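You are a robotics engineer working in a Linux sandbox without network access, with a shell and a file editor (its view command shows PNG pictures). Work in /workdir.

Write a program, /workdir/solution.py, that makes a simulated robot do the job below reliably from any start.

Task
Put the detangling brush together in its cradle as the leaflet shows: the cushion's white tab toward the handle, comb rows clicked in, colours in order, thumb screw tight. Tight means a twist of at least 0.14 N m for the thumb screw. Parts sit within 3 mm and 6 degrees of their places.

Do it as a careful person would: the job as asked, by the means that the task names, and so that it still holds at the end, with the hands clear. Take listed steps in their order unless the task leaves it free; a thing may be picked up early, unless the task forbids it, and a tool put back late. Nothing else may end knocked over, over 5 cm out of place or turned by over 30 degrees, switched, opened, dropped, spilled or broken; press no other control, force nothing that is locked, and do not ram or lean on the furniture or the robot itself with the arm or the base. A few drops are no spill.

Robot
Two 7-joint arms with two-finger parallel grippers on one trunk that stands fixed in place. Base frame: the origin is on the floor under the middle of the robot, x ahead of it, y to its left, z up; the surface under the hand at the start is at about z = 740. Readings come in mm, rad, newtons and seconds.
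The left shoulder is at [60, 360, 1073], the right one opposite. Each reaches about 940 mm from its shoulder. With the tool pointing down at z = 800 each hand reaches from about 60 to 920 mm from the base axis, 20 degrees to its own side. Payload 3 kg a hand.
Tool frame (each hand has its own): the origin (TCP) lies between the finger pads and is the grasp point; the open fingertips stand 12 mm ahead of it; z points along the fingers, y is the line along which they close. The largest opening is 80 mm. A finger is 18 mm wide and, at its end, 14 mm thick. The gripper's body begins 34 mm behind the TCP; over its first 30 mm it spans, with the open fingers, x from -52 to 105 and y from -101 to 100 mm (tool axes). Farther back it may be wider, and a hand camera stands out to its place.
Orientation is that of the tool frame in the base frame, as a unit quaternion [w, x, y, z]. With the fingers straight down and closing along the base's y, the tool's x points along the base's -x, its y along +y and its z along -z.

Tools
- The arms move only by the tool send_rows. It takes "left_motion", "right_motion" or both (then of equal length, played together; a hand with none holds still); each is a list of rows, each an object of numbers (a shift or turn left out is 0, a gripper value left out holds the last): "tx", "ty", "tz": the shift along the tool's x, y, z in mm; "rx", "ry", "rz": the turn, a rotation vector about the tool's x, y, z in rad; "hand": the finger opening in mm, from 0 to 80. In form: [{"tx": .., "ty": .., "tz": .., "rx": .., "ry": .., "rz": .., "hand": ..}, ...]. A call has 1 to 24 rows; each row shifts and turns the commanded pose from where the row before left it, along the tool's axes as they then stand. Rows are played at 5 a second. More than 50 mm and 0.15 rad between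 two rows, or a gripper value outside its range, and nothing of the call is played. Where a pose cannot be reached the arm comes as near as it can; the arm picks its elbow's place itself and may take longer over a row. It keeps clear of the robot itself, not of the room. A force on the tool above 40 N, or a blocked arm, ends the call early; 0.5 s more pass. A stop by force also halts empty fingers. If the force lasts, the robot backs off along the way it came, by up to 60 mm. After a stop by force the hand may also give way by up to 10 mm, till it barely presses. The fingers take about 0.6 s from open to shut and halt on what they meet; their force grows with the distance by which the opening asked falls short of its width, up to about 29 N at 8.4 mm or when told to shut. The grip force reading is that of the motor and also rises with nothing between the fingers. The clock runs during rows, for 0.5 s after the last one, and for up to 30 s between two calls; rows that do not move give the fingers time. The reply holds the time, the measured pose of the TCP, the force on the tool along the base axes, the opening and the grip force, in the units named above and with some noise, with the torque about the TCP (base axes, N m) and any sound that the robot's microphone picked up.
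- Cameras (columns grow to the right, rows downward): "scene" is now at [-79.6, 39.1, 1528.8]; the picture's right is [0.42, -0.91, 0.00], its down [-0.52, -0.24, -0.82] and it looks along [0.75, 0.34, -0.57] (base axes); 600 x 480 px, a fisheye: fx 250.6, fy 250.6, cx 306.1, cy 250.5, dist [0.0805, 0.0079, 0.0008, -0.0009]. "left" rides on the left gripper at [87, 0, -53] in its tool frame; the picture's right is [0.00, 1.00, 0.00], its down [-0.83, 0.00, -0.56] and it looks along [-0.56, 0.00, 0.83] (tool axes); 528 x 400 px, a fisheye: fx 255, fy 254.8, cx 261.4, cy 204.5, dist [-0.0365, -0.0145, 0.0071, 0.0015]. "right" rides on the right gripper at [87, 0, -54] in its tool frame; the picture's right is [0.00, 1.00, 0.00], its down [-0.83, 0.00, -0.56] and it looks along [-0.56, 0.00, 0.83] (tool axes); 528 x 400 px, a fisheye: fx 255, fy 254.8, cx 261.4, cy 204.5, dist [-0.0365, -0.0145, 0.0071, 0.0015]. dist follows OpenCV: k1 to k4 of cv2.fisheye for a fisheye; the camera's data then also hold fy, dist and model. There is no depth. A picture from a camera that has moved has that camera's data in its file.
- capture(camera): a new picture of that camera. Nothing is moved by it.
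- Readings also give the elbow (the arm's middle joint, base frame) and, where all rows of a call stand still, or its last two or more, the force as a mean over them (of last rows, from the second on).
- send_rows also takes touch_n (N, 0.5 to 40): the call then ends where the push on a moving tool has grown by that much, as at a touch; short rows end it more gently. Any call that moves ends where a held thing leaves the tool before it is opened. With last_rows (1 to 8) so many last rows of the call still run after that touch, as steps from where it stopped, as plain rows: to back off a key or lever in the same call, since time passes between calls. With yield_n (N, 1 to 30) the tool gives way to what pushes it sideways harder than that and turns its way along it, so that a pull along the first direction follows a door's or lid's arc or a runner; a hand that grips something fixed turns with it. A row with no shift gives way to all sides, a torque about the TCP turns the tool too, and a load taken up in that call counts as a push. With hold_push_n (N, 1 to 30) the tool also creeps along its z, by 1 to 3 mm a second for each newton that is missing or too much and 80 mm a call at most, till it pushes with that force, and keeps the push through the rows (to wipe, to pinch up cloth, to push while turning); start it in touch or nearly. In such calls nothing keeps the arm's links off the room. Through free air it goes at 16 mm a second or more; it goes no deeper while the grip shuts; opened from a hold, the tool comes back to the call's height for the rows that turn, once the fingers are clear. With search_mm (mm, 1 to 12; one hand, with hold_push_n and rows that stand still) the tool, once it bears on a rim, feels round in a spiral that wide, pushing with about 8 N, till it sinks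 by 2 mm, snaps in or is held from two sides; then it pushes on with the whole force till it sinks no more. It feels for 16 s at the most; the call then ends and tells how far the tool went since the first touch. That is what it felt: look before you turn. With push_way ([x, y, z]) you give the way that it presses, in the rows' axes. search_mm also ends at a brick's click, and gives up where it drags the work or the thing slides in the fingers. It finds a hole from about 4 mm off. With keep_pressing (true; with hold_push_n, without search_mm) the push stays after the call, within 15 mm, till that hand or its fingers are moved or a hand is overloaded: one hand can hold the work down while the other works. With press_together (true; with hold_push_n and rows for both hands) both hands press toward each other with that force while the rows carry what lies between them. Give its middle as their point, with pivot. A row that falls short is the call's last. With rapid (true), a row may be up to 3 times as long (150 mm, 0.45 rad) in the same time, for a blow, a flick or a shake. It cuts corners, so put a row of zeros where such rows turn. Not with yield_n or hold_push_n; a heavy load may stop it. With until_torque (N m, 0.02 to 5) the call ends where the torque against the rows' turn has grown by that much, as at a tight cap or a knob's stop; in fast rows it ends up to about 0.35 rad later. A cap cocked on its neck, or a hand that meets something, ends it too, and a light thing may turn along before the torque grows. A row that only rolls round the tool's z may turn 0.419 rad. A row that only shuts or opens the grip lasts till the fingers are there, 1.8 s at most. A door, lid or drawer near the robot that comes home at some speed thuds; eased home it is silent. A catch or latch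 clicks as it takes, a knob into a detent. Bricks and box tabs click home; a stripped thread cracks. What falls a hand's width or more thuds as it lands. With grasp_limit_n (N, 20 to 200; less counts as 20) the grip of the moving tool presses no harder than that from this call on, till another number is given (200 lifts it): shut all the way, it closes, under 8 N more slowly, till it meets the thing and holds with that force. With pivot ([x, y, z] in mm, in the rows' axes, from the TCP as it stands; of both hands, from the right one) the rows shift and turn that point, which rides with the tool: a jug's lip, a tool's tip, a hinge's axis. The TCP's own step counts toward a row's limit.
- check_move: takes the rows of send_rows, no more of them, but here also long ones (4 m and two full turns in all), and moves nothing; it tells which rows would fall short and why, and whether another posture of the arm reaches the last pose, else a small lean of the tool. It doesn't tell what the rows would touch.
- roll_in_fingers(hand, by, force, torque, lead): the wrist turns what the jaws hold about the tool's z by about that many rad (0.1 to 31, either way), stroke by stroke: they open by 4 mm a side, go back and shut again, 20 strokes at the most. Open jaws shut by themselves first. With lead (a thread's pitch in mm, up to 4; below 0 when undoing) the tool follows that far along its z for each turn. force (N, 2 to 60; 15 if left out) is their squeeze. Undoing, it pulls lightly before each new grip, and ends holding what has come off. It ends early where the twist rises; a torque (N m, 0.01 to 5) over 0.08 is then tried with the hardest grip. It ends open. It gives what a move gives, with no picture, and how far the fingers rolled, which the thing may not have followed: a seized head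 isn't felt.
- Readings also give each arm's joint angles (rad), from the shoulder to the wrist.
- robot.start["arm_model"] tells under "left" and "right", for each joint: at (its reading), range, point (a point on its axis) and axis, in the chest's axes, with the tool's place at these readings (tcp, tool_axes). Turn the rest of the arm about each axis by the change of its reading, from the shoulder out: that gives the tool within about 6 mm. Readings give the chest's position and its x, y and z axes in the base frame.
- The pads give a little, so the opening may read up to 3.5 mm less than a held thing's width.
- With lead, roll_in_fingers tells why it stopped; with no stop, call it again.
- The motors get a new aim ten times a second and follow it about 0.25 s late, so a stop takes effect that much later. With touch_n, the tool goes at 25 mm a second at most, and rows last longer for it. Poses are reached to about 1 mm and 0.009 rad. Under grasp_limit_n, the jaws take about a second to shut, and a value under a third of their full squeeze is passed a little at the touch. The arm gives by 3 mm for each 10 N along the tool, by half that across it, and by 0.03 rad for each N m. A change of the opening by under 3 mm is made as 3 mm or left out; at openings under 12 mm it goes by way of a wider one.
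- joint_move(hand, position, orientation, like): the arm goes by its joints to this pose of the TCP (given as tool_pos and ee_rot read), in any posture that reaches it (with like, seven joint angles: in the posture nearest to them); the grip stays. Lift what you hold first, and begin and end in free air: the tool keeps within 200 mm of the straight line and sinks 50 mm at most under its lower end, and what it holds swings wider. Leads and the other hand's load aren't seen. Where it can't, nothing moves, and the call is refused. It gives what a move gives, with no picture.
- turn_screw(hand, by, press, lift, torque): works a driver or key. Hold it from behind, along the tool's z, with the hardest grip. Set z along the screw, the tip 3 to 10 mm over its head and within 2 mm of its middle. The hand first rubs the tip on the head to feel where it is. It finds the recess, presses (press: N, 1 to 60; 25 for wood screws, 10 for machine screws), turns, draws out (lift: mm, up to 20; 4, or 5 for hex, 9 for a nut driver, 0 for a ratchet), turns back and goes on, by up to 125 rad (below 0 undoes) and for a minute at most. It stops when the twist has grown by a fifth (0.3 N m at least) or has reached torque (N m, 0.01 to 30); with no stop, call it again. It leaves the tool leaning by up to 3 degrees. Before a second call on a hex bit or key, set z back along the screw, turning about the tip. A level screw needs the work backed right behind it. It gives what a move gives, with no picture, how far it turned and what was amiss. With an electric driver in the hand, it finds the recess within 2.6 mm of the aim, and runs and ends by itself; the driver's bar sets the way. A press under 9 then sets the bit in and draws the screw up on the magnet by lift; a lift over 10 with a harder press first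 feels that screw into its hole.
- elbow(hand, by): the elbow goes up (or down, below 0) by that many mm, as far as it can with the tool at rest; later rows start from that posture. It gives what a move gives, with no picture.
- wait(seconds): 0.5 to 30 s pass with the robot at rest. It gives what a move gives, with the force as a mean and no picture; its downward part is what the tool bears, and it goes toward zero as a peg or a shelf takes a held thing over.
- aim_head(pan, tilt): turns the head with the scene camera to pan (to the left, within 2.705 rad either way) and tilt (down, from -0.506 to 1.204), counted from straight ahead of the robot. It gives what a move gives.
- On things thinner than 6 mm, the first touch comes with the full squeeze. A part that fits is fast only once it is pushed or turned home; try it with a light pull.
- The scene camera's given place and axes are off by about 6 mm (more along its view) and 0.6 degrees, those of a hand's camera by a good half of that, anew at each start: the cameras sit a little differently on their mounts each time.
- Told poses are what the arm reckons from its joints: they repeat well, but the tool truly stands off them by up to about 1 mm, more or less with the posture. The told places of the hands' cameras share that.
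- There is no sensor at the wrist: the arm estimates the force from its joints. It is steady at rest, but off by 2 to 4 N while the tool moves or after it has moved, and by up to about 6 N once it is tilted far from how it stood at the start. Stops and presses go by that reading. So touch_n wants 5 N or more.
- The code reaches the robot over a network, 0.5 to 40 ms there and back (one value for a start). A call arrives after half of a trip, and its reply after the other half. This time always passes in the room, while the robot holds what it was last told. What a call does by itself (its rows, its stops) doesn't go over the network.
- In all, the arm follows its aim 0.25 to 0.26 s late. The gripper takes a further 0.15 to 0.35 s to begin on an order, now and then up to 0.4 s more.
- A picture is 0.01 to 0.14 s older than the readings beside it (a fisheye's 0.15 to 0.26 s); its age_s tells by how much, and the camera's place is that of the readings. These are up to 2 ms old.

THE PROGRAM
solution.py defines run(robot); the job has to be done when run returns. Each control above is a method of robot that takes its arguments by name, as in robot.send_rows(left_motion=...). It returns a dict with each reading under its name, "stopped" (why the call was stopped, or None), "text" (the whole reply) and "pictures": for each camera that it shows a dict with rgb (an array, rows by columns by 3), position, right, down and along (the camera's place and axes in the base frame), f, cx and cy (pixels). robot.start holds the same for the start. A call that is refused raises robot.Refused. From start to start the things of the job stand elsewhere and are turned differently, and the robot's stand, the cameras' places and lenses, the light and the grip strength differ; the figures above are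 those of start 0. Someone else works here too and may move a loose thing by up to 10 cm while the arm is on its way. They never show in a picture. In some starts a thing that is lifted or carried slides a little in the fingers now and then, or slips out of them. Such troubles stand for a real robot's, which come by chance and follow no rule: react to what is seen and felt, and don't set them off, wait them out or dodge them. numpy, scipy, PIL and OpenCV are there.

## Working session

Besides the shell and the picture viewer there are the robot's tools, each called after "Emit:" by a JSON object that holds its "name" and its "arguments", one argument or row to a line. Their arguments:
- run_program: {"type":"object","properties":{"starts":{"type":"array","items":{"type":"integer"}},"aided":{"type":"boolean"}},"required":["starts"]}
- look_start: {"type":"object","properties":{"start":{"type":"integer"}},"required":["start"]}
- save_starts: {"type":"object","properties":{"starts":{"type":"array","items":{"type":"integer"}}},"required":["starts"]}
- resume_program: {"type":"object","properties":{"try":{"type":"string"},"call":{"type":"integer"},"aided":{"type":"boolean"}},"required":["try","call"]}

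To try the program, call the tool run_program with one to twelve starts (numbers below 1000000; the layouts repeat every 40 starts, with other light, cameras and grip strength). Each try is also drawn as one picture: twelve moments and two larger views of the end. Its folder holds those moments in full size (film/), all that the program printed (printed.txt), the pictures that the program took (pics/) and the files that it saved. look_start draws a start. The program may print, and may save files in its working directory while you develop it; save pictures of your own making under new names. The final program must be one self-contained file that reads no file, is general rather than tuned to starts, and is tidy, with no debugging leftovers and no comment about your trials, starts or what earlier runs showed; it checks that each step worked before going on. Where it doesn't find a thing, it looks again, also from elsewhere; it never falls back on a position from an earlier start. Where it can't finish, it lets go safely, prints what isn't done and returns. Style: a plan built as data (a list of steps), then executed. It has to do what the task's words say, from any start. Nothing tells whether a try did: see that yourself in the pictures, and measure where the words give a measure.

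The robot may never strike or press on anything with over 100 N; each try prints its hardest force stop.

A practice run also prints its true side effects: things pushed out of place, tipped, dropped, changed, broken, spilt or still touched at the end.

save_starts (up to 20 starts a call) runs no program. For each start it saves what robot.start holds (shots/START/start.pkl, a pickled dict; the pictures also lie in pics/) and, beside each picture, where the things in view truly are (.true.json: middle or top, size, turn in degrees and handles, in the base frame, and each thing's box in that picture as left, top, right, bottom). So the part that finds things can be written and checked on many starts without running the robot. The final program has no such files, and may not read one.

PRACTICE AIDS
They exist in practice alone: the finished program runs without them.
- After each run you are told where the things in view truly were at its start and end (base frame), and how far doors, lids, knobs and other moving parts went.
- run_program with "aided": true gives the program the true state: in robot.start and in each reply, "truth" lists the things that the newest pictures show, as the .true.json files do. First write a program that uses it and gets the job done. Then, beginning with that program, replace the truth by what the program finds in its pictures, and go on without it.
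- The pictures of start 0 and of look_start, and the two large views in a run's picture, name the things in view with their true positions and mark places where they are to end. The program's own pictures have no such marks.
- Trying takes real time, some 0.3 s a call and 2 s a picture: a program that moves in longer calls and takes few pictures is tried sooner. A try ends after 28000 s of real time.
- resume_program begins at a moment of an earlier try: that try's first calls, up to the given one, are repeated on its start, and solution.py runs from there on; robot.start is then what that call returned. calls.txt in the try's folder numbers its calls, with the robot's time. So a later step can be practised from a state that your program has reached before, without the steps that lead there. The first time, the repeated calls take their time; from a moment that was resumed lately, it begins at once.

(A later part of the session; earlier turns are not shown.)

View /workdir/pics/m.png

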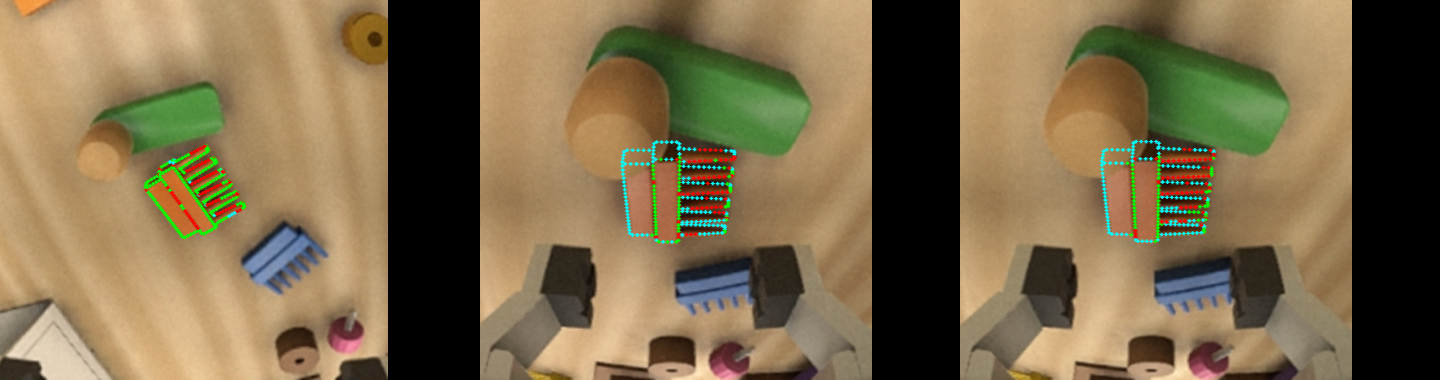

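```bash
cd /workdir && wc -l dev/src/* && cat dev/build.sh
```

```text
    89 dev/src/a_head.py
   200 dev/src/b_shapes.py
   131 dev/src/c_parts.py
   319 dev/src/d_vision.py
   131 dev/src/e_arm.py
   297 dev/src/f_bench.py
   242 dev/src/g_plan.py
   454 dev/src/h_job.py
  1863 total
#!/bin/bash
# usage: build.sh [extra files appended]
cd /workdir; cat dev/src/*.py "$@" > solution.py
```

```bash
cd /workdir && cat dev/src/h_job*
```

```text
# ---------------------------------------------------------------- the work

TOUCH = 6.0                 # N: the push at which a careful descent ends
HOVER = 30.0                # height over a grasp from which the last look is taken
TRAVEL_GAP = 15.0           # height kept over all things on the way
ASKEW, STROKE = 30.0, 50.0  # degrees: how far from square to the brush the jaws begin a stroke, and its length
RUN_IN, TIGHT = 0.18, 0.22  # N m: the twists at which the screw is taken as seated, and then as tight
LAST_TURN = [{'rz': 0.035}] * 12    # slow rows that then follow with the hardest grip, till the pads slip


def raised(tool, level):
    return shifted(tool, UP * max(0.0, level - tool[2, 3]))


class Job:
    """The two arms at the bench; one works at a time and the other waits aside."""

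    def __init__(self, robot):
        self.robot, self.bench = robot, Bench()
        readings = dict(robot.start)
        self.arms = [Arm(robot, name, readings) for name in ('right', 'left')]
        self.held = None        # the move whose part is in the hand; its grasp is kept up to date

    # ---- getting about

    def park(self, arm):
        aside = upright([350, 450 * arm.side, self.bench.table + 310], 0)
        if not near(arm.tool, aside, 20, 10):
            arm.go(raised(arm.aim, self.bench.table + 160))
            arm.go(aside)
            arm.unwind(aside)

    def use(self, arm):
        self.arm = arm
        for other in self.arms:
            if other is not arm:
                self.park(other)

    def travel(self, goal, opening=None):
        """Rise, cross over all that is on the table, and come down to a pose."""
        arm = self.arm
        points = [GRIPPER_POINTS, finger_points(arm.opening), finger_points(opening or arm.opening)]
        if self.held:
            points.append(apply(inverse(self.held.grasp), self.held.part.shape.skin[0]))
        points, relief = np.vstack(points), Relief(self.bench, self.bench.things(), TALL_CLUTTER)
        level = TRAVEL_GAP + max(tool[2, 3] - relief.clearance(apply(tool, points), 10)
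                                 for tool in arm.path(arm.aim, goal, 10))
        if level > arm.aim[2, 3]:
            arm.go(raised(arm.aim, level), step=15)
        arm.go(raised(goal, level), opening=opening)
        if level > goal[2, 3]:
            arm.go(goal, step=5, touch_n=TOUCH + 2)
        if not near(arm.tool, goal, 2, 1.5):
            arm.go(goal, step=2, rest=2, touch_n=TOUCH + 2)
        if not near(arm.tool, goal, 4, 3):
            raise Stopped('the hand fell short of its pose')

    def descend(self, goal, slow=6.0):
        """Go down to a pose, the last mm slowly; returns the height left if a touch ends the way."""
        if self.arm.aim[2, 3] > goal[2, 3] + slow + 2:
            self.arm.go(shifted(goal, UP * slow), step=3, touch_n=TOUCH)
        stopped = self.arm.move(goal, step=1, touch_n=TOUCH)['stopped']
        if stopped and 'left the tool' in stopped:
            raise Stopped('the held part has slipped out of the fingers')
        return self.arm.tool[2, 3] - goal[2, 3] if stopped else 0.0

    # ---- looking

    def look(self):
        self.arm.send(REST * 2)
        return self.arm.look()

    def viewpoint(self, place, distance, twist):
        """A tool pose that far from a place and pointing at it, leaning as little as the reach allows."""
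        way = heading(place - self.arm.shoulder)
        for lean in range(0, 50, 10):
            rotation = turn('z', way) @ turn('y', -lean) @ turn('z', -twist * self.arm.side) @ DOWN
            tool = pose(place - distance * rotation[:, 2], rotation)
            if self.arm.reaches(tool):
                break
        return self.within_reach(tool)

    def within_reach(self, tool):
        inward = unit((self.arm.shoulder - tool[:3, 3]) * (1, 1, 0))
        return next(pulled for pulled in (shifted(tool, inward * by) for by in range(0, 600, 5))
                    if self.arm.reaches(pulled, 10))

    def look_near(self, place, distance, twist):
        """A view of a place by the nearer arm, from high enough to clear all things."""
        seeing = [arm for arm in self.arms if arm.sees]
        self.use(min(seeing, key=lambda arm: np.linalg.norm((place - arm.shoulder)[:2]) + 30 * arm.side))
        tool = self.viewpoint(place, distance, twist)
        room = Relief(self.bench, self.bench.things(), TALL_CLUTTER).room(tool, 80, 10)
        self.travel(shifted(tool, UP * max(0.0, TRAVEL_GAP - room)), 80)
        return self.look()

    def overview(self, centre, side, height=275.0):
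        """Views of the table's near and far part on one side."""
        views = []
        for ahead in (-90, 70):
            place = [centre[0] + ahead, centre[1] + 20 + 130 * side, self.bench.table + height]
            self.arm.go(raised(self.arm.aim, place[2]))
            self.arm.go(self.within_reach(upright(place, 0, 12)), opening=80)
            views.append(self.look())
        return views

    def overviews(self, centre, height=275.0):
        views = []
        for arm in reversed(self.arms):
            self.use(arm if arm.sees else self.arms[0])
            views += self.overview(centre, arm.side, height)
        return views

    def circle_brush(self):
        """Close views of the brush from all round, which tell how the camera sits on its mount."""
        place = self.bench.back.pose[:3, 3] + UP * 75
        views = []
        for twist, tilt in ((-85, 0), (0, 0), (60, 22), (60, -18), (100, 0), (165, 0)):
            yaw = heading(place - self.arm.shoulder) - twist * self.arm.side
            self.arm.go(self.within_reach(upright(place, yaw, tilt)))
            views.append(self.look())
        return views

    def calibrate(self, views):
        """Fit the brush's pose and a camera's mount to its views; returns how well they then agree."""
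        back = Thing(BACK, self.bench.back.pose, [8, 8, 0.01, 0.003, 0.003, 0.05])
        fit(back, views, reaches=(16, 12, 8, 5, 3, 2, 1.5, 1.5), mount_slack=[4, 4, 4, 0.008, 0.008, 0.008])
        self.bench.back.pose = back.pose
        return np.mean([back.support(view) for view in views])

    def feel_height(self):
        """Touch the floor of the pocket with the shut fingers, which gives the table's height."""
        bench, arm = self.bench, self.arm
        floor = upright(apply(bench.back.pose, UP * (POCKET_FLOOR + 12)), heading(bench.back.pose[:3, 0]) + 180)
        arm.go(shifted(floor, UP * 30), opening=0, rest=3)
        height = self.descend(shifted(floor, UP * -12), 22) - 12
        arm.go(shifted(floor, UP * 50))
        if abs(height) > 10:
            raise Stopped('the pocket was not felt where it was seen')
        bench.table = bench.back.pose[2, 3] + height
        bench.back.pose = shifted(bench.back.pose, UP * height)

    def survey(self):
        """Find the brush, calibrate both cameras on it, and find all else."""
        bench, right, left = self.bench, *self.arms
        ahead = np.array([600.0, 0.0, bench.table])
        if not (bench.find(bench.back, [arm.look() for arm in self.arms], ahead, (350, 500))
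                or bench.find(bench.back, self.overviews(ahead), ahead, (350, 500))):
            raise Stopped('the brush was not seen')
        wide, close = [], {}
        for arm in (left, right):
            self.use(arm)
            wide += self.overview(bench.back.middle, arm.side)
            close[arm] = self.circle_brush()
        if self.calibrate(close[right]) > 0.25:
            self.feel_height()
        agreement = {arm: self.calibrate(close[arm]) for arm in (left, right)}
        if agreement[right] < 0.4:
            raise Stopped('the close views of the brush do not agree')
        left.sees = agreement[left] > 0.75 * agreement[right]
        bench.take_stock(wide if left.sees else self.overviews(bench.back.middle))

    def seek(self, part):
        """Look for a part round the place where it last was, then all over the table; True if it is found."""
        bench, views = self.bench, []
        promising = part.place is not None and (part.missing or not part.doubted(part.place))
        for twist in (0, 75, -60) if promising else ():
            views.append(self.look_near(part.place, 130, twist))
            bench.observe(views[-1])
            if bench.find(part, views, part.place, (170, 170)):
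                return True
        return any(bench.find(part, self.overviews(bench.back.middle, height)) for height in (275.0, 200.0))

    def inspect(self, part):
        """Look at a part from close by, from two sides."""
        for twist in (0, 75):
            if part.pose is not None:
                self.bench.observe(self.look_near(part.middle, 70, twist), part)
        if part.pose is not None:
            self.bench.confirm(part)

    # ---- handling

    def approach(self, move):
        """Hover over a part and look again; returns its pose, or None if it no longer lies as planned."""
        part, planned = move.part, move.origin @ move.grasp
        self.use(move.arm)
        part.sure, part.failed = False, part.failed + [move.grasp]      # in case the hand meets something
        self.travel(shifted(planned, UP * HOVER), 0 if move.purpose == 'drag' else move.width + 2 * move.margin)
        part.sure, part.failed = True, part.failed[:-1]
        if move.arm.sees:
            self.bench.observe(self.look(), part)
        if part.pose is None:
            return None
        where = nearest_twin(part.kind, part.pose, move.origin)
        if not (near(where @ move.grasp, planned, 3, 6)
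                and Planner(self.bench, self.arms, part).has_room(where, move, move.margin - 1)):
            return None
        part.sure, part.views = False, []
        self.arm.go(shifted(where @ move.grasp, UP * (HOVER - 4)))
        return where

    def pick(self, move, where):
        """Close the fingers on a part that lies at this pose."""
        part = move.part
        part.failed.append(move.grasp)
        if self.descend(where @ move.grasp) > 1.5:
            raise Stopped(f'the fingers met something at the {part.name}')
        self.arm.grip(0)
        if not max(move.width - 5, 1.5) < self.arm.opening < move.width + 2.5:
            self.arm.grip(move.width + 2 * move.margin)
            raise Stopped(f'the fingers did not close on the {part.name} as expected')
        part.failed.pop()
        part.handled = True
        self.held = move._replace(grasp=inverse(where) @ self.arm.tool)
        part.forget()

    def drag(self, move, where):
        """Press lightly on a part that lies at this pose and draw it over the table."""
        arm, shift = self.arm, move.goal[:3, 3] - move.origin[:3, 3]
        if not 1 < self.descend(shifted(where @ move.grasp, UP * -4), 10) < 8:
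            raise Stopped(f'the {move.part.name} was not felt where it was seen')
        arm.go(shifted(arm.aim, shift), step=4, hold_push_n=8, push_way=arm.downward)
        move.part.pose = shifted(where, shift)
        arm.go(shifted(arm.aim, UP * HOVER), step=10)

    def carry_out(self, move):
        where = self.approach(move)
        if where is None:
            return
        if move.purpose == 'drag':
            self.drag(move, where)
        elif move.purpose == 'fit':
            self.pick(move, where)
            self.insert()
        else:
            self.pick(move, where)
            self.put_down(move.goal)

    def let_go(self, where, rise=HOVER):
        """Open the hand on a part that stands at this pose, and rise from it."""
        move, self.held = self.held, None
        move.part.pose = where
        self.arm.grip(move.width + 8)
        self.arm.go(shifted(self.arm.aim, UP * rise), step=10)

    def put_down(self, goal):
        """Lay the held part on the table; one that is to stand is lowered till it touches."""
        part, tool = self.held.part, goal @ self.held.grasp
        self.travel(shifted(tool, UP * 14))
        self.descend(shifted(tool, UP * (-1.0 if self.held.purpose == 'tip' else 0.6)), 12)
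        self.let_go(laid_flat(part.kind, goal, self.bench.table))
        part.sure = nearest_rest(part.kind, goal).degrees < 12

    def sight_seat(self):
        """Fit the held part and its seat to one picture; returns the part's pose at home."""
        bench, part, view = self.bench, self.held.part, self.look()
        taken, others = view.tool @ inverse(self.held.grasp), bench.things()
        fits = [fit(Thing(part.kind.gripped or part.shape, shifted(taken, UP * -slide), IN_FINGERS, view.tool[:3, :3]),
                    [view], others, (8, 5, 3, 2, 1.5)) for slide in (0, 3.5, 7)]
        support, held = ranked((seen.support(view, others) - 0.03 * gap(seen.pose, taken)[0], seen) for seen in fits)[0]
        if support < 0.25:
            raise Stopped(f'the {part.name} is not seen in the fingers')
        self.held = self.held._replace(grasp=inverse(held.pose) @ view.tool)
        if gap(held.pose, taken)[0] > 3.3:
            raise Stopped(f'the {part.name} has slid in the fingers')
        bench.refit_brush(view, held)
        return nearest_twin(part.kind, bench.home(part), self.held.goal)

    def enters(self, tool, probe):
        """Lower the held part, shifted so from its aim, and tell whether it gets past the rim of its seat."""
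        entry, aim = self.held.part.kind.entry, shifted(tool, self.bench.back.pose[:3, :2] @ probe)
        self.arm.go(shifted(aim, UP * (entry + 4)))
        return self.descend(shifted(aim, UP * -2), 20) - 2 < 0.35 * entry

    def push_home(self, tool):
        """Lower the held part into its seat and press it, feeling round for the seat if it bears on the rim."""
        arm, part, clicks = self.arm, self.held.part, self.arm.clicks
        on_rim = not any(self.enters(tool, probe) for probe in part.kind.probes)
        plain, firm = ({'hold_push_n': force} for force in (part.kind.push, min(2 * part.kind.push, 30)))
        for push in [plain] * (not on_rim) + [{**plain, 'search_mm': 3}, firm]:
            arm.send(REST * 6, push_way=arm.downward, **push)
            if arm.clicks > clicks if part.kind.clicks else arm.tool[2, 3] < tool[2, 3] + 2:
                return
        raise Stopped(f'the {part.name} did not ' + ('click in' if part.kind.clicks else 'go home'))

    def insert(self):
        """Bring the held part over its seat, aim it by two looks, push it home and see that it sits."""
        arm, part = self.arm, self.held.part
        self.travel(shifted(self.held.goal @ self.held.grasp, UP * 42))
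        tool = self.sight_seat() @ self.held.grasp
        arm.go(shifted(tool, UP * 42))
        arm.go(shifted(tool, UP * (part.kind.entry + 6)), step=3, touch_n=TOUCH)
        home = self.sight_seat()
        self.push_home(home @ self.held.grasp)
        self.let_go(home, 40)
        for view in (self.look, lambda: self.look_near(part.middle, 70, 75)):
            if self.bench.sits(part, view()):
                part.fitted = True
                return
        part.fitted = part.kind.clicks      # what has clicked in would pull its seat out with it
        raise Stopped(f'the {part.name} is not seen in its place')

    def fit_part(self, name):
        """Move a part, and whatever is in its way, till it sits in its place."""
        part = self.bench.parts[name]
        for _ in range(14):
            if part.fitted:
                return
            for other in self.bench.loose():
                if other.pose is None and (other is part or not other.missing):
                    other.missing = not self.seek(other)
            if part.missing:
                raise Stopped(f'the {name} was not seen')
            if not part.sure:
                self.inspect(part)
                continue
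            if self.bench.caught(part):
                part.pose, part.fitted = self.bench.home(part), True
                return
            move = next_move(self.bench, self.arms, part)
            if move is None:
                part.doubt()
                raise Stopped(f'there is no room to take the {name}')
            if not move.part.sure:
                self.inspect(move.part)
            else:
                self.carry_out(move)
        if not part.fitted:
            raise Stopped(f'the {name} did not get to its place')

    def screw_gap(self, seated):
        """How far the shut fingers feel the knob to stand over the frame; they would turn it at this pose there."""
        knob = shifted(seated, UP * 8)
        self.travel(shifted(knob, UP * 20), 0)
        height = self.descend(shifted(knob, UP * -4.5), 13.5) - 4.5
        self.arm.go(shifted(knob, UP * 20), step=10)
        if height < -4:
            raise Stopped('the thumb screw is not felt in its hole')
        return height

    def tighten(self, name):
        """Turn the screw in by short strokes, which keep the fingers clear of the comb rows."""
        screw, yaw = self.bench.parts[name], heading(self.bench.back.pose[:3, 0]) + 180 + ASKEW
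        seated = upright(self.bench.home(screw)[:3, 3] + UP * (16 - THREAD_LENGTH), yaw)
        self.use(next(arm for arm in self.arms if arm.reaches(seated)))
        left = min(self.screw_gap(seated), THREAD_LENGTH)
        self.arm.grip(33)
        self.arm.go(shifted(seated, UP * left), step=2, touch_n=TOUCH)
        twists = [RUN_IN, TIGHT]
        while twists and left > -THREAD_LENGTH:
            self.arm.go(shifted(seated, UP * max(left, 0.0)), opening=33)
            reply = self.arm.call('roll_in_fingers', hand=self.arm.name, by=float(np.radians(STROKE)), force=15,
                                  torque=twists[0], lead=THREAD_PITCH)
            if 'twist at the wrist rose' in reply['text']:
                twists.pop(0)
            left -= THREAD_PITCH * STROKE / 360
        self.arm.go(shifted(seated, UP * max(left, 0.0)), opening=33)
        self.arm.grip(0)
        self.arm.send(LAST_TURN + REST * 2)
        self.arm.grip(33)
        self.arm.go(shifted(self.arm.aim, UP * 28), step=10)
        if self.screw_gap(seated) > 2.5 or twists:
            raise Stopped(f'the {name} is not down and tight')
        screw.pose = shifted(self.bench.home(screw), UP * -THREAD_LENGTH)

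    def secure_rows(self):
        """If a comb row was heard to pop out, press on the rows from the handle on till it has clicked in again."""
        for colour in reversed(ROW_COLOURS):
            if sum(arm.clicks for arm in self.arms) >= len(ROW_COLOURS):
                return
            row, yaw = self.bench.parts[colour + ' row'], heading(self.bench.back.pose[:3, 0]) + 180
            teeth = upright(apply(row.pose, UP * (row.shape.box[1, 2] + 12)), yaw)
            self.use(next(arm for arm in self.arms if arm.reaches(teeth)))
            self.travel(shifted(teeth, UP * 20), 0)
            if not 0 < self.descend(shifted(teeth, UP * -4), 12) < 9:
                raise Stopped(f'the {row.name} is not felt in its place')
            self.arm.send(REST * 6, push_way=self.arm.downward, hold_push_n=row.kind.push)
            self.arm.go(shifted(teeth, UP * 20), step=10)

    def check(self):
        """See from up to three sides that the comb rows and the frame are still in their places."""
        unseen = [part for part in self.bench.parts.values() if part.kind.seat == 'cushion']
        for twist in (0, 75, -60):
            view = self.look_near(self.bench.back.pose[:3, 3], 120, twist)
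            unseen = [part for part in unseen if not self.bench.sits(part, view)]
            if not unseen:
                return
        raise Stopped('not seen in place: ' + ', '.join(part.name for part in unseen))

    def withdraw(self):
        for arm in self.arms:
            self.park(arm)

    # ---- troubles

    def lay_back(self):
        """Rise clear and lay what the hand still holds on a free place, as it lay when it was taken."""
        self.arm.move(shifted(self.arm.aim, UP * 25), step=10)
        move = self.held
        if move and self.arm.opening > max(move.width - 6, 1.5):
            planner = Planner(self.bench, self.arms, move.part)
            goals = [goal for level in (True, False) for goal in planner.free_poses(move.origin, STAGE, level)]
            self.put_down((planner.placing([move], goals) or move._replace(goal=move.origin)).goal)

    def give_up_part(self):
        """Open a hand that has lost its part or can't lay it down; the part will be sought from there."""
        if self.held:
            self.held.part.place, self.held = np.append(self.arm.tool[:2, 3], self.bench.table), None
            self.arm.grip(min(self.arm.opening + 8, 80))

    def attempt(self, words, action, *arguments):
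        """Carry out a step and tell whether it worked; if not, say why."""
        try:
            action(self, *arguments)
        except Exception as trouble:
            print(f'{words}: {trouble}')
            return False
        return True


PLAN = [
    ('find the parts', Job.survey),
    ('put the cushion in, tab toward the handle', Job.fit_part, 'cushion'),
    *[(f'click the {colour} comb row in', Job.fit_part, f'{colour} row') for colour in ROW_COLOURS],
    ('lay the frame on', Job.fit_part, 'frame'),
    ('set the thumb screw in its hole', Job.fit_part, 'thumb screw'),
    ('tighten the thumb screw', Job.tighten, 'thumb screw'),
    ('keep the comb rows clicked in', Job.secure_rows),
    ('look the brush over', Job.check),
    ('take the hands away', Job.withdraw),
]
RECOVERY = [
    ('lay the held part down', Job.lay_back),
    ('let go', Job.give_up_part),
    ('take the hands away', Job.withdraw),
]
ATTEMPTS = 12


def run(robot):
    job = Job(robot)
    for number, step in enumerate(PLAN):
        for _ in range(ATTEMPTS):
            if job.attempt(*step):
                break
            for remedy in RECOVERY:
                job.attempt(*remedy)
        else:
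            print('Not done: ' + '; '.join(words for words, *_ in PLAN[number:]))
            return
    print('The brush is together and its screw is tight.')
```

```bash
cd /workdir && cat dev/src/f_bench*
```

```text
# ---------------------------------------------------------------- the bench

ON_TABLE = [4, 4, 0.01, 1e-4, 1e-4, 0.15]       # slack of a thing that lies flat
PROPPED = [4, 4, 4, 0.15, 0.15, 0.15]           # slack of a thing that may lean on another
IN_FINGERS = [2, 2, 2, 0.02, 0.1, 0.02]         # slack of a held thing, along the tool's axes
WORK_AREA = (330, 430)                          # half spans round the brush in which parts are sought
CLOSE = 260.0                                   # nearness from which a view shows how a part lies
LEAST_OVERLAP, CONVINCING = 0.35, 2.1           # a sighting's least overlap, and the merit that ends the search
LEAST_PROOF, SCREW_PROOF = 1.25, 0.88           # overlap and edge support together that bear out a close sighting
LEAFLET_LEAN = 33.0                             # degrees from upright

Sighting = namedtuple('Sighting', 'merit overlap pose views')
NOT_SEEN = Sighting(0.0, 0.0, None, [])


class Part(Thing):
    """A thing of the kit. Its pose is None while it is in a hand or isn't found."""

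    def __init__(self, name):
        self.name, self.kind = name, KIT[name]
        super().__init__(self.kind.shape, None)
        self.views = []         # the closest views of it since it last moved
        self.sure = False       # whether it has been seen from close by, or put down, since
        self.handled = self.fitted = False
        self.failed = []        # grasps that didn't work, in its own frame
        self.place = None       # where it was last known to be
        self.missing = False    # whether a search for it was in vain
        self.doubts = []        # places where it seemed to be, but a close look didn't bear that out

    def forget(self):
        if self.pose is not None:
            self.place = self.middle
        self.pose, self.views, self.sure = None, [], False

    def doubt(self):
        """Have it sought anew, for what was taken for it may be something else."""
        self.doubts.append(self.middle)
        self.forget()

    def doubted(self, place):
        return any(np.hypot(*(place - other)[:2]) < 90 for other in self.doubts)

    @property
    def rest(self):
        return nearest_rest(self.kind, self.pose)


def nearness(view, point):
    """The distance from which a view shows a point, counting a slanting look as farther."""
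    sight = view.camera()[:3, 3] - point
    return np.linalg.norm(sight) ** 1.5 / max(sight[2], 1.0) ** 0.5 if view.shows(view.project([point]))[0] else np.inf


def apart(view, other):
    return gap(view.told, other.told)[0] > 40


def closest(views, point):
    """The three views that show a point best, each from a place of its own, less any much worse than the first."""
    entries = distinct([(-nearness(view, point), view) for view in views], lambda a, b: apart(a[1], b[1]), 3)
    return [view for merit, view in entries if merit > 2.5 * entries[0][0]]


class Bench:
    """What the pictures have told of the table: the kit, the leaflet behind it and other things."""

    def __init__(self):
        self.table = TABLE_HEIGHT
        self.parts = {name: Part(name) for name in KIT}
        self.back = self.parts['brush back']
        self.leaflet = None                                     # a point of its foot and the way behind it
        self.clutter, self.large = np.zeros((0, 2)), np.zeros(0, bool)
        self.wood = None                                        # outline of the wooden top

    def things(self, *without):
        """All that has a known place, but for those named."""
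        known = [part for part in self.parts.values() if part.pose is not None and part not in without]
        return known + [Thing(CRADLE, self.back.pose)] * (self.back in known)

    def loose(self):
        return [part for part in self.parts.values() if part.kind.seat and not part.fitted]

    def surface(self, part):
        return self.table + (BACK.box[0, 2] if part is self.back else 0.0)

    def home(self, part):
        return self.parts[part.kind.seat].pose @ part.kind.home

    def caught(self, part):
        """Whether the screw stands in its hole, where it can't be lifted without the brush."""
        return part.shape is SCREW and near(nearest_twin(part.kind, part.pose, self.home(part)), self.home(part), 5, 12)

    def on_brush(self, part):
        """Whether a loose part lies over the brush's head or the hole for the screw."""
        x, y, z = apply(inverse(self.back.pose), part.skin(5)).T
        over = (np.abs(x) < 53) & (np.abs(y) < 29) | (np.hypot(x - SCREW_HOLE, y) < 18)
        return bool((over & (z > POCKET_FLOOR - 2)).any())

    def before_leaflet(self, points):
        """How far points lie before the foot of the leaflet."""
        return np.inf if self.leaflet is None else (self.leaflet[0] - points[..., :2]) @ self.leaflet[1]

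    def on_wood(self, point):
        """How far a point lies inside the wooden top."""
        return cv2.pointPolygonTest(self.wood, (float(point[0]), float(point[1])), True)

    def sunk(self, part, thing):
        """How deep a loose part would be in the table or in other things if it lay as this thing does."""
        points = thing.skin(5)
        return -min(other.distance(points).min() for other in self.things(part)), self.table - points[:, 2].min()

    def settled(self, part, guess, views, reaches):
        """A guess at a part's pose fitted to views: flat on the table and, unless it lies free there, leaning too."""
        others, level = self.things(part), laid_flat(part.kind, guess, self.surface(part))
        fits = [fit(Thing(part.shape, level, ON_TABLE), views, others, reaches)]
        if part in self.loose() and (self.sunk(part, fits[0])[0] > -0.5
                                     or not near(level, nearest_rest(part.kind, guess).pose, 2, 4)):
            fits.append(fit(Thing(part.shape, guess, PROPPED), views, others, reaches))
        return fits

    def judged(self, part, thing, views):
        """How well a pose of a part is borne out by the first view, and by the others."""
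        others, rest = self.things(part), nearest_rest(part.kind, thing.pose)
        overlaps = [thing.overlap(view) or 0.0 for view in views]
        proofs = [overlap + 0.5 * thing.marks(view)
                  + (thing.support(view, others) if nearness(view, thing.middle) < CLOSE else 0.6 * overlap)
                  for overlap, view in zip(overlaps, views)]
        merit = proofs[0] + 0.5 * np.mean(proofs[1:] or [0.5 * proofs[0]]) - 0.1 * (rest.number > 0)
        if part in self.loose():
            in_things, in_table = self.sunk(part, thing)
            merit -= 0.1 * max(0.0, in_things - 1.5, in_table - 1.5)
            if thing.slack[2] > 1:      # a leaning pose is less likely, the more so with nothing to lean on
                merit -= 0.08 if in_things > -8 else 0.3
        return Sighting(merit, overlaps[0], rest.pose, views)

    def identify(self, part, views, place, guesses=()):
        """The likeliest pose of a part near a place, by the first view and any others that agree with it."""
        def unlike(a, b):
            return gap(nearest_twin(part.kind, a[1], b[1]), b[1])[1] > 30

        def tried(poses, used, reaches=(6, 4, 2.5, 1.5)):
            return ranked(self.judged(part, thing, used) for guess in poses
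                          for thing in self.settled(part, guess, used, reaches))

        close = nearness(views[0], place) < CLOSE
        if (part in self.loose() and self.parts[part.kind.seat] not in self.loose()
                and np.hypot(*(self.home(part)[:3, 3] - place)[:2]) < 40):
            guesses = [*guesses, self.home(part)]
        span = np.ptp(part.shape.box, axis=0).max() / 2 + 30
        centre = np.array([*place[:2], self.surface(part)])
        found = ranked(entry for rest, count in zip(part.kind.rests, (10, 2, 2) if close else (2, 1))
                       for entry in distinct(sightings(views[0], part.shape, rest, centre, (span, span), span / 40, 6),
                                             unlike, count))
        likely = [guess for overlap, guess in found if overlap > max(0.2, 0.75 * found[0][0])]
        trials = tried([*guesses, *likely], views[:1])
        if part.shape is CUSHION and trials:    # its outline is much the same either way up
            trials = ranked(trials + tried([trials[0].pose @ pose(UP * CUSHION_HEIGHT, turn('x', 180))], views[:1]))
        if len(views) > 1:
            trials = ranked(trials + tried([*guesses, *(trial.pose for trial in trials[:4])], views))
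            if close and part in self.loose() and not (trials and trials[0].merit > CONVINCING):
                found = [(overlap, guess) for overlap, guess in tumbled(views, part.shape, centre)
                         if nearest_rest(part.kind, guess).degrees < 100]
                trials += tried([guess for _, guess in distinct(found, unlike, 8)], views, (10, 6, 4, 2.5, 1.5))
        return ranked(trials + [NOT_SEEN])[0]

    def likelihood(self, part, place):
        """Less than 1 for a place where something else would explain a patch of the part's tone."""
        alike = [thing for thing in self.things(part) if thing.shape.tone == part.shape.tone]
        foreign = self.clutter if part.handled else self.clutter[self.large]    # else a small patch may be its own
        taken = (part.doubted(place) and not part.missing
                 or any(thing.distance(place[None])[0] < 10 for thing in alike)
                 or (np.linalg.norm(foreign - place[:2], axis=1) < 8).any())
        return 0.0 if self.before_leaflet(place) < 0 else 0.55 if taken else 1.0

    def find(self, part, views, centre=None, spans=WORK_AREA):
        """Seek a part in these views, the newest last; its pose is None if they don't show it."""
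        centre = np.array([*(self.back.middle if centre is None else centre)[:2], self.surface(part)])
        found = [(overlap, np.append(apply(guess, part.shape.box.mean(0))[:2], centre[2])) for view in views
                 for overlap, guess in sightings(view, part.shape, part.kind.rests[0], centre, spans, 3.0, 15)]
        found = ranked((overlap * self.likelihood(part, place), place) for overlap, place in found)
        trials = [(LEAST_OVERLAP, NOT_SEEN)]
        for overlap, place in distinct(found, lambda a, b: np.linalg.norm(a[1] - b[1]) > 30, 3):
            gone = [index for index, view in enumerate(views) if self.shows_empty(view, part, place)]
            since = closest(views[max(gone, default=-1) + 1:], place)
            if since and overlap > 0.6 * found[0][0]:
                sighting = self.identify(part, since, place)
                trials.append((sighting.overlap * self.likelihood(part, place), sighting))
        part.forget()
        _, _, part.pose, part.views = ranked(trials)[0][1]
        if part.pose is not None:       # its patch may have been taken for clutter
            beside = part.distance(np.insert(self.clutter, 2, self.table + 4, axis=1)) > 6
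            self.clutter, self.large = self.clutter[beside], self.large[beside]
        return part.pose is not None

    def in_sight(self, view, points, *without):
        """Whether a view shows most of these points, with nothing in the way."""
        seen = view.shows(view.project(points))
        for thing in self.things(*without):
            seen[seen] = ~thing.hides(points[seen], view.camera()[:3, 3])
        return seen.mean() > 0.7

    def shows_empty(self, view, part, place):
        """Whether a view has a clear sight of a place and shows none of the part's tone there."""
        span = min(np.ptp(part.shape.box, axis=0)[1], 60) / 2 + 4
        points = place + lattice(*[np.linspace(-span, span, 12)] * 2, 6).reshape(-1, 3)
        return (nearness(view, place) < 700 and self.in_sight(view, points, part)
                and sample(view.likeness(part.shape.tone), view.project(points)).mean() < 0.03)

    def observe(self, view, target=None):
        """Bring the loose parts up to date with a new view; it was aimed at the target."""
        for part in self.loose():
            if part.pose is None or part is not target and not self.in_sight(view, part.skin(60), part):
                continue
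            distance, overlap = nearness(view, part.middle), part.overlap(view)
            if distance > 2 * CLOSE or overlap is None:
                continue
            best = min([nearness(other, part.middle) for other in part.views], default=0.0)
            if part is target or distance < min(CLOSE, 0.7 * best) or overlap < (0.3 if distance < CLOSE else 0.1):
                earlier = [other for other in closest([view] + part.views, part.middle) if apart(other, view)]
                sighting = self.identify(part, [view] + earlier[:2], part.middle, [part.pose])
                if sighting.overlap < LEAST_OVERLAP:
                    self.find(part, [view], part.middle, (140, 140))
                else:
                    part.sure &= near(sighting.pose, part.rest.pose, 5, 360) or part is target
                    part.pose, part.views = sighting.pose, sighting.views

    def confirm(self, part):
        """After close looks: be sure of a part's pose or, the first time that they fit it badly there, seek it anew."""
        proof = (part.overlap(part.views[0]) or 0.0) + part.support(part.views[0], self.things(part))
        if proof > (SCREW_PROOF if part.shape is SCREW else LEAST_PROOF) or part.doubted(part.middle):
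            part.sure = True
        else:
            part.doubt()

    def refit_brush(self, view, *before):
        """Fit the brush and what lies in it to a close view; `before` are things that hide some of it."""
        for part in (self.back, self.parts['cushion'], self.parts['frame']):
            if part is self.back or part.fitted:
                play, reaches = (1.2, (2, 1.5)) if part.fitted else (6.0, (4, 2.5, 1.5))
                part.pose = self.home(part) if part.fitted else part.pose
                others = self.things(part) + list(before)
                seen = fit(Thing(part.shape, part.pose, ON_TABLE), [view], others, reaches)
                if seen.support(view, others) > 0.3 and near(seen.pose, part.pose, play, 1.5):
                    part.pose = seen.pose

    def sits(self, part, view):
        """Whether a view shows a part at the pose in its seat that it is believed to have."""
        self.refit_brush(view)
        part.pose, others = nearest_twin(part.kind, self.home(part), part.pose), self.things(part)
        seen = fit(Thing(part.shape, part.pose, [2, 2, 2, 0.05, 0.05, 0.05]), [view], others, (4, 2.5, 1.5))
        return seen.support(view, others) > 0.3 and near(seen.pose, part.pose, 3, 5)

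    def find_leaflet(self, views):
        """Find the line behind the brush at which the wood gives way to white paper."""
        best = 0.0
        for yaw in np.arange(-8.0, 8.1, 1.0):
            axes = turn('z', yaw) @ self.back.pose[:3, :3]
            points = self.back.pose[:3, 3] + lattice(np.arange(-130, 131, 10), np.arange(150, 360), 0) @ axes.T
            paper, count = 0.0, 1e-6
            for view in views:
                pixels = view.project(points)
                seen = view.shows(pixels)
                paper += (seen * sample(view.likeness('white') - view.likeness('wood'), pixels)).sum(0)
                count += seen.sum(0)
            rise = np.convolve(paper / count, np.r_[np.ones(6), -np.ones(6)], 'valid')
            if rise.max() > best:
                best, self.leaflet = rise.max(), (points[len(points) // 2, rise.argmax() + 5, :2], axes[:2, 1])

    def find_clutter(self, views):
        """Note the wooden top, the spots that coloured things outside the kit take up, and which are large."""
        points = lattice(np.arange(-280, 300, 4), np.arange(-560, 560, 4), 0) + [*self.back.middle[:2], self.table]
        foreign, wood, count = 0.0, 0.0, 1e-6
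        for view in views:
            known = view.paint(np.zeros_like(view.clear), [c for thing in self.things() for c in thing.corners()])
            _, saturation, value = cv2.split(view.hsv)
            vivid = ramp(saturation - 0.33, 0.1) * ramp(value - 0.12, 0.1) * (1 - view.likeness('wood'))
            pixels = view.project(points)
            seen = view.shows(pixels)
            foreign += seen * sample(vivid * (1 - cv2.dilate(known, np.ones((7, 7), np.uint8))), pixels)
            wood += seen * sample(view.likeness('wood') * (value > 0.45), pixels)
            count += seen
        top = ndimage.binary_opening(wood / count > 0.6, np.ones((9, 9)))
        self.wood = cv2.convexHull(points[top][:, :2].astype(np.float32))
        taken = ndimage.binary_opening((foreign / count > 0.55) & (self.before_leaflet(points) > 0), np.ones((3, 3)))
        labels, _ = ndimage.label(ndimage.binary_closing(taken, np.ones((3, 3))))
        self.clutter, self.large = points[labels > 0][:, :2], np.bincount(labels.ravel())[labels[labels > 0]] > 170

    def take_stock(self, views):
        """Find all that isn't yet known in views of the whole table."""
        if self.leaflet is None:
            self.find_leaflet(views)
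        for parts in ([self.parts['rack'], self.parts['holder']], self.loose()):
            for part in parts:
                if part.pose is None:
                    self.find(part, views)
            self.find_clutter(views)
```

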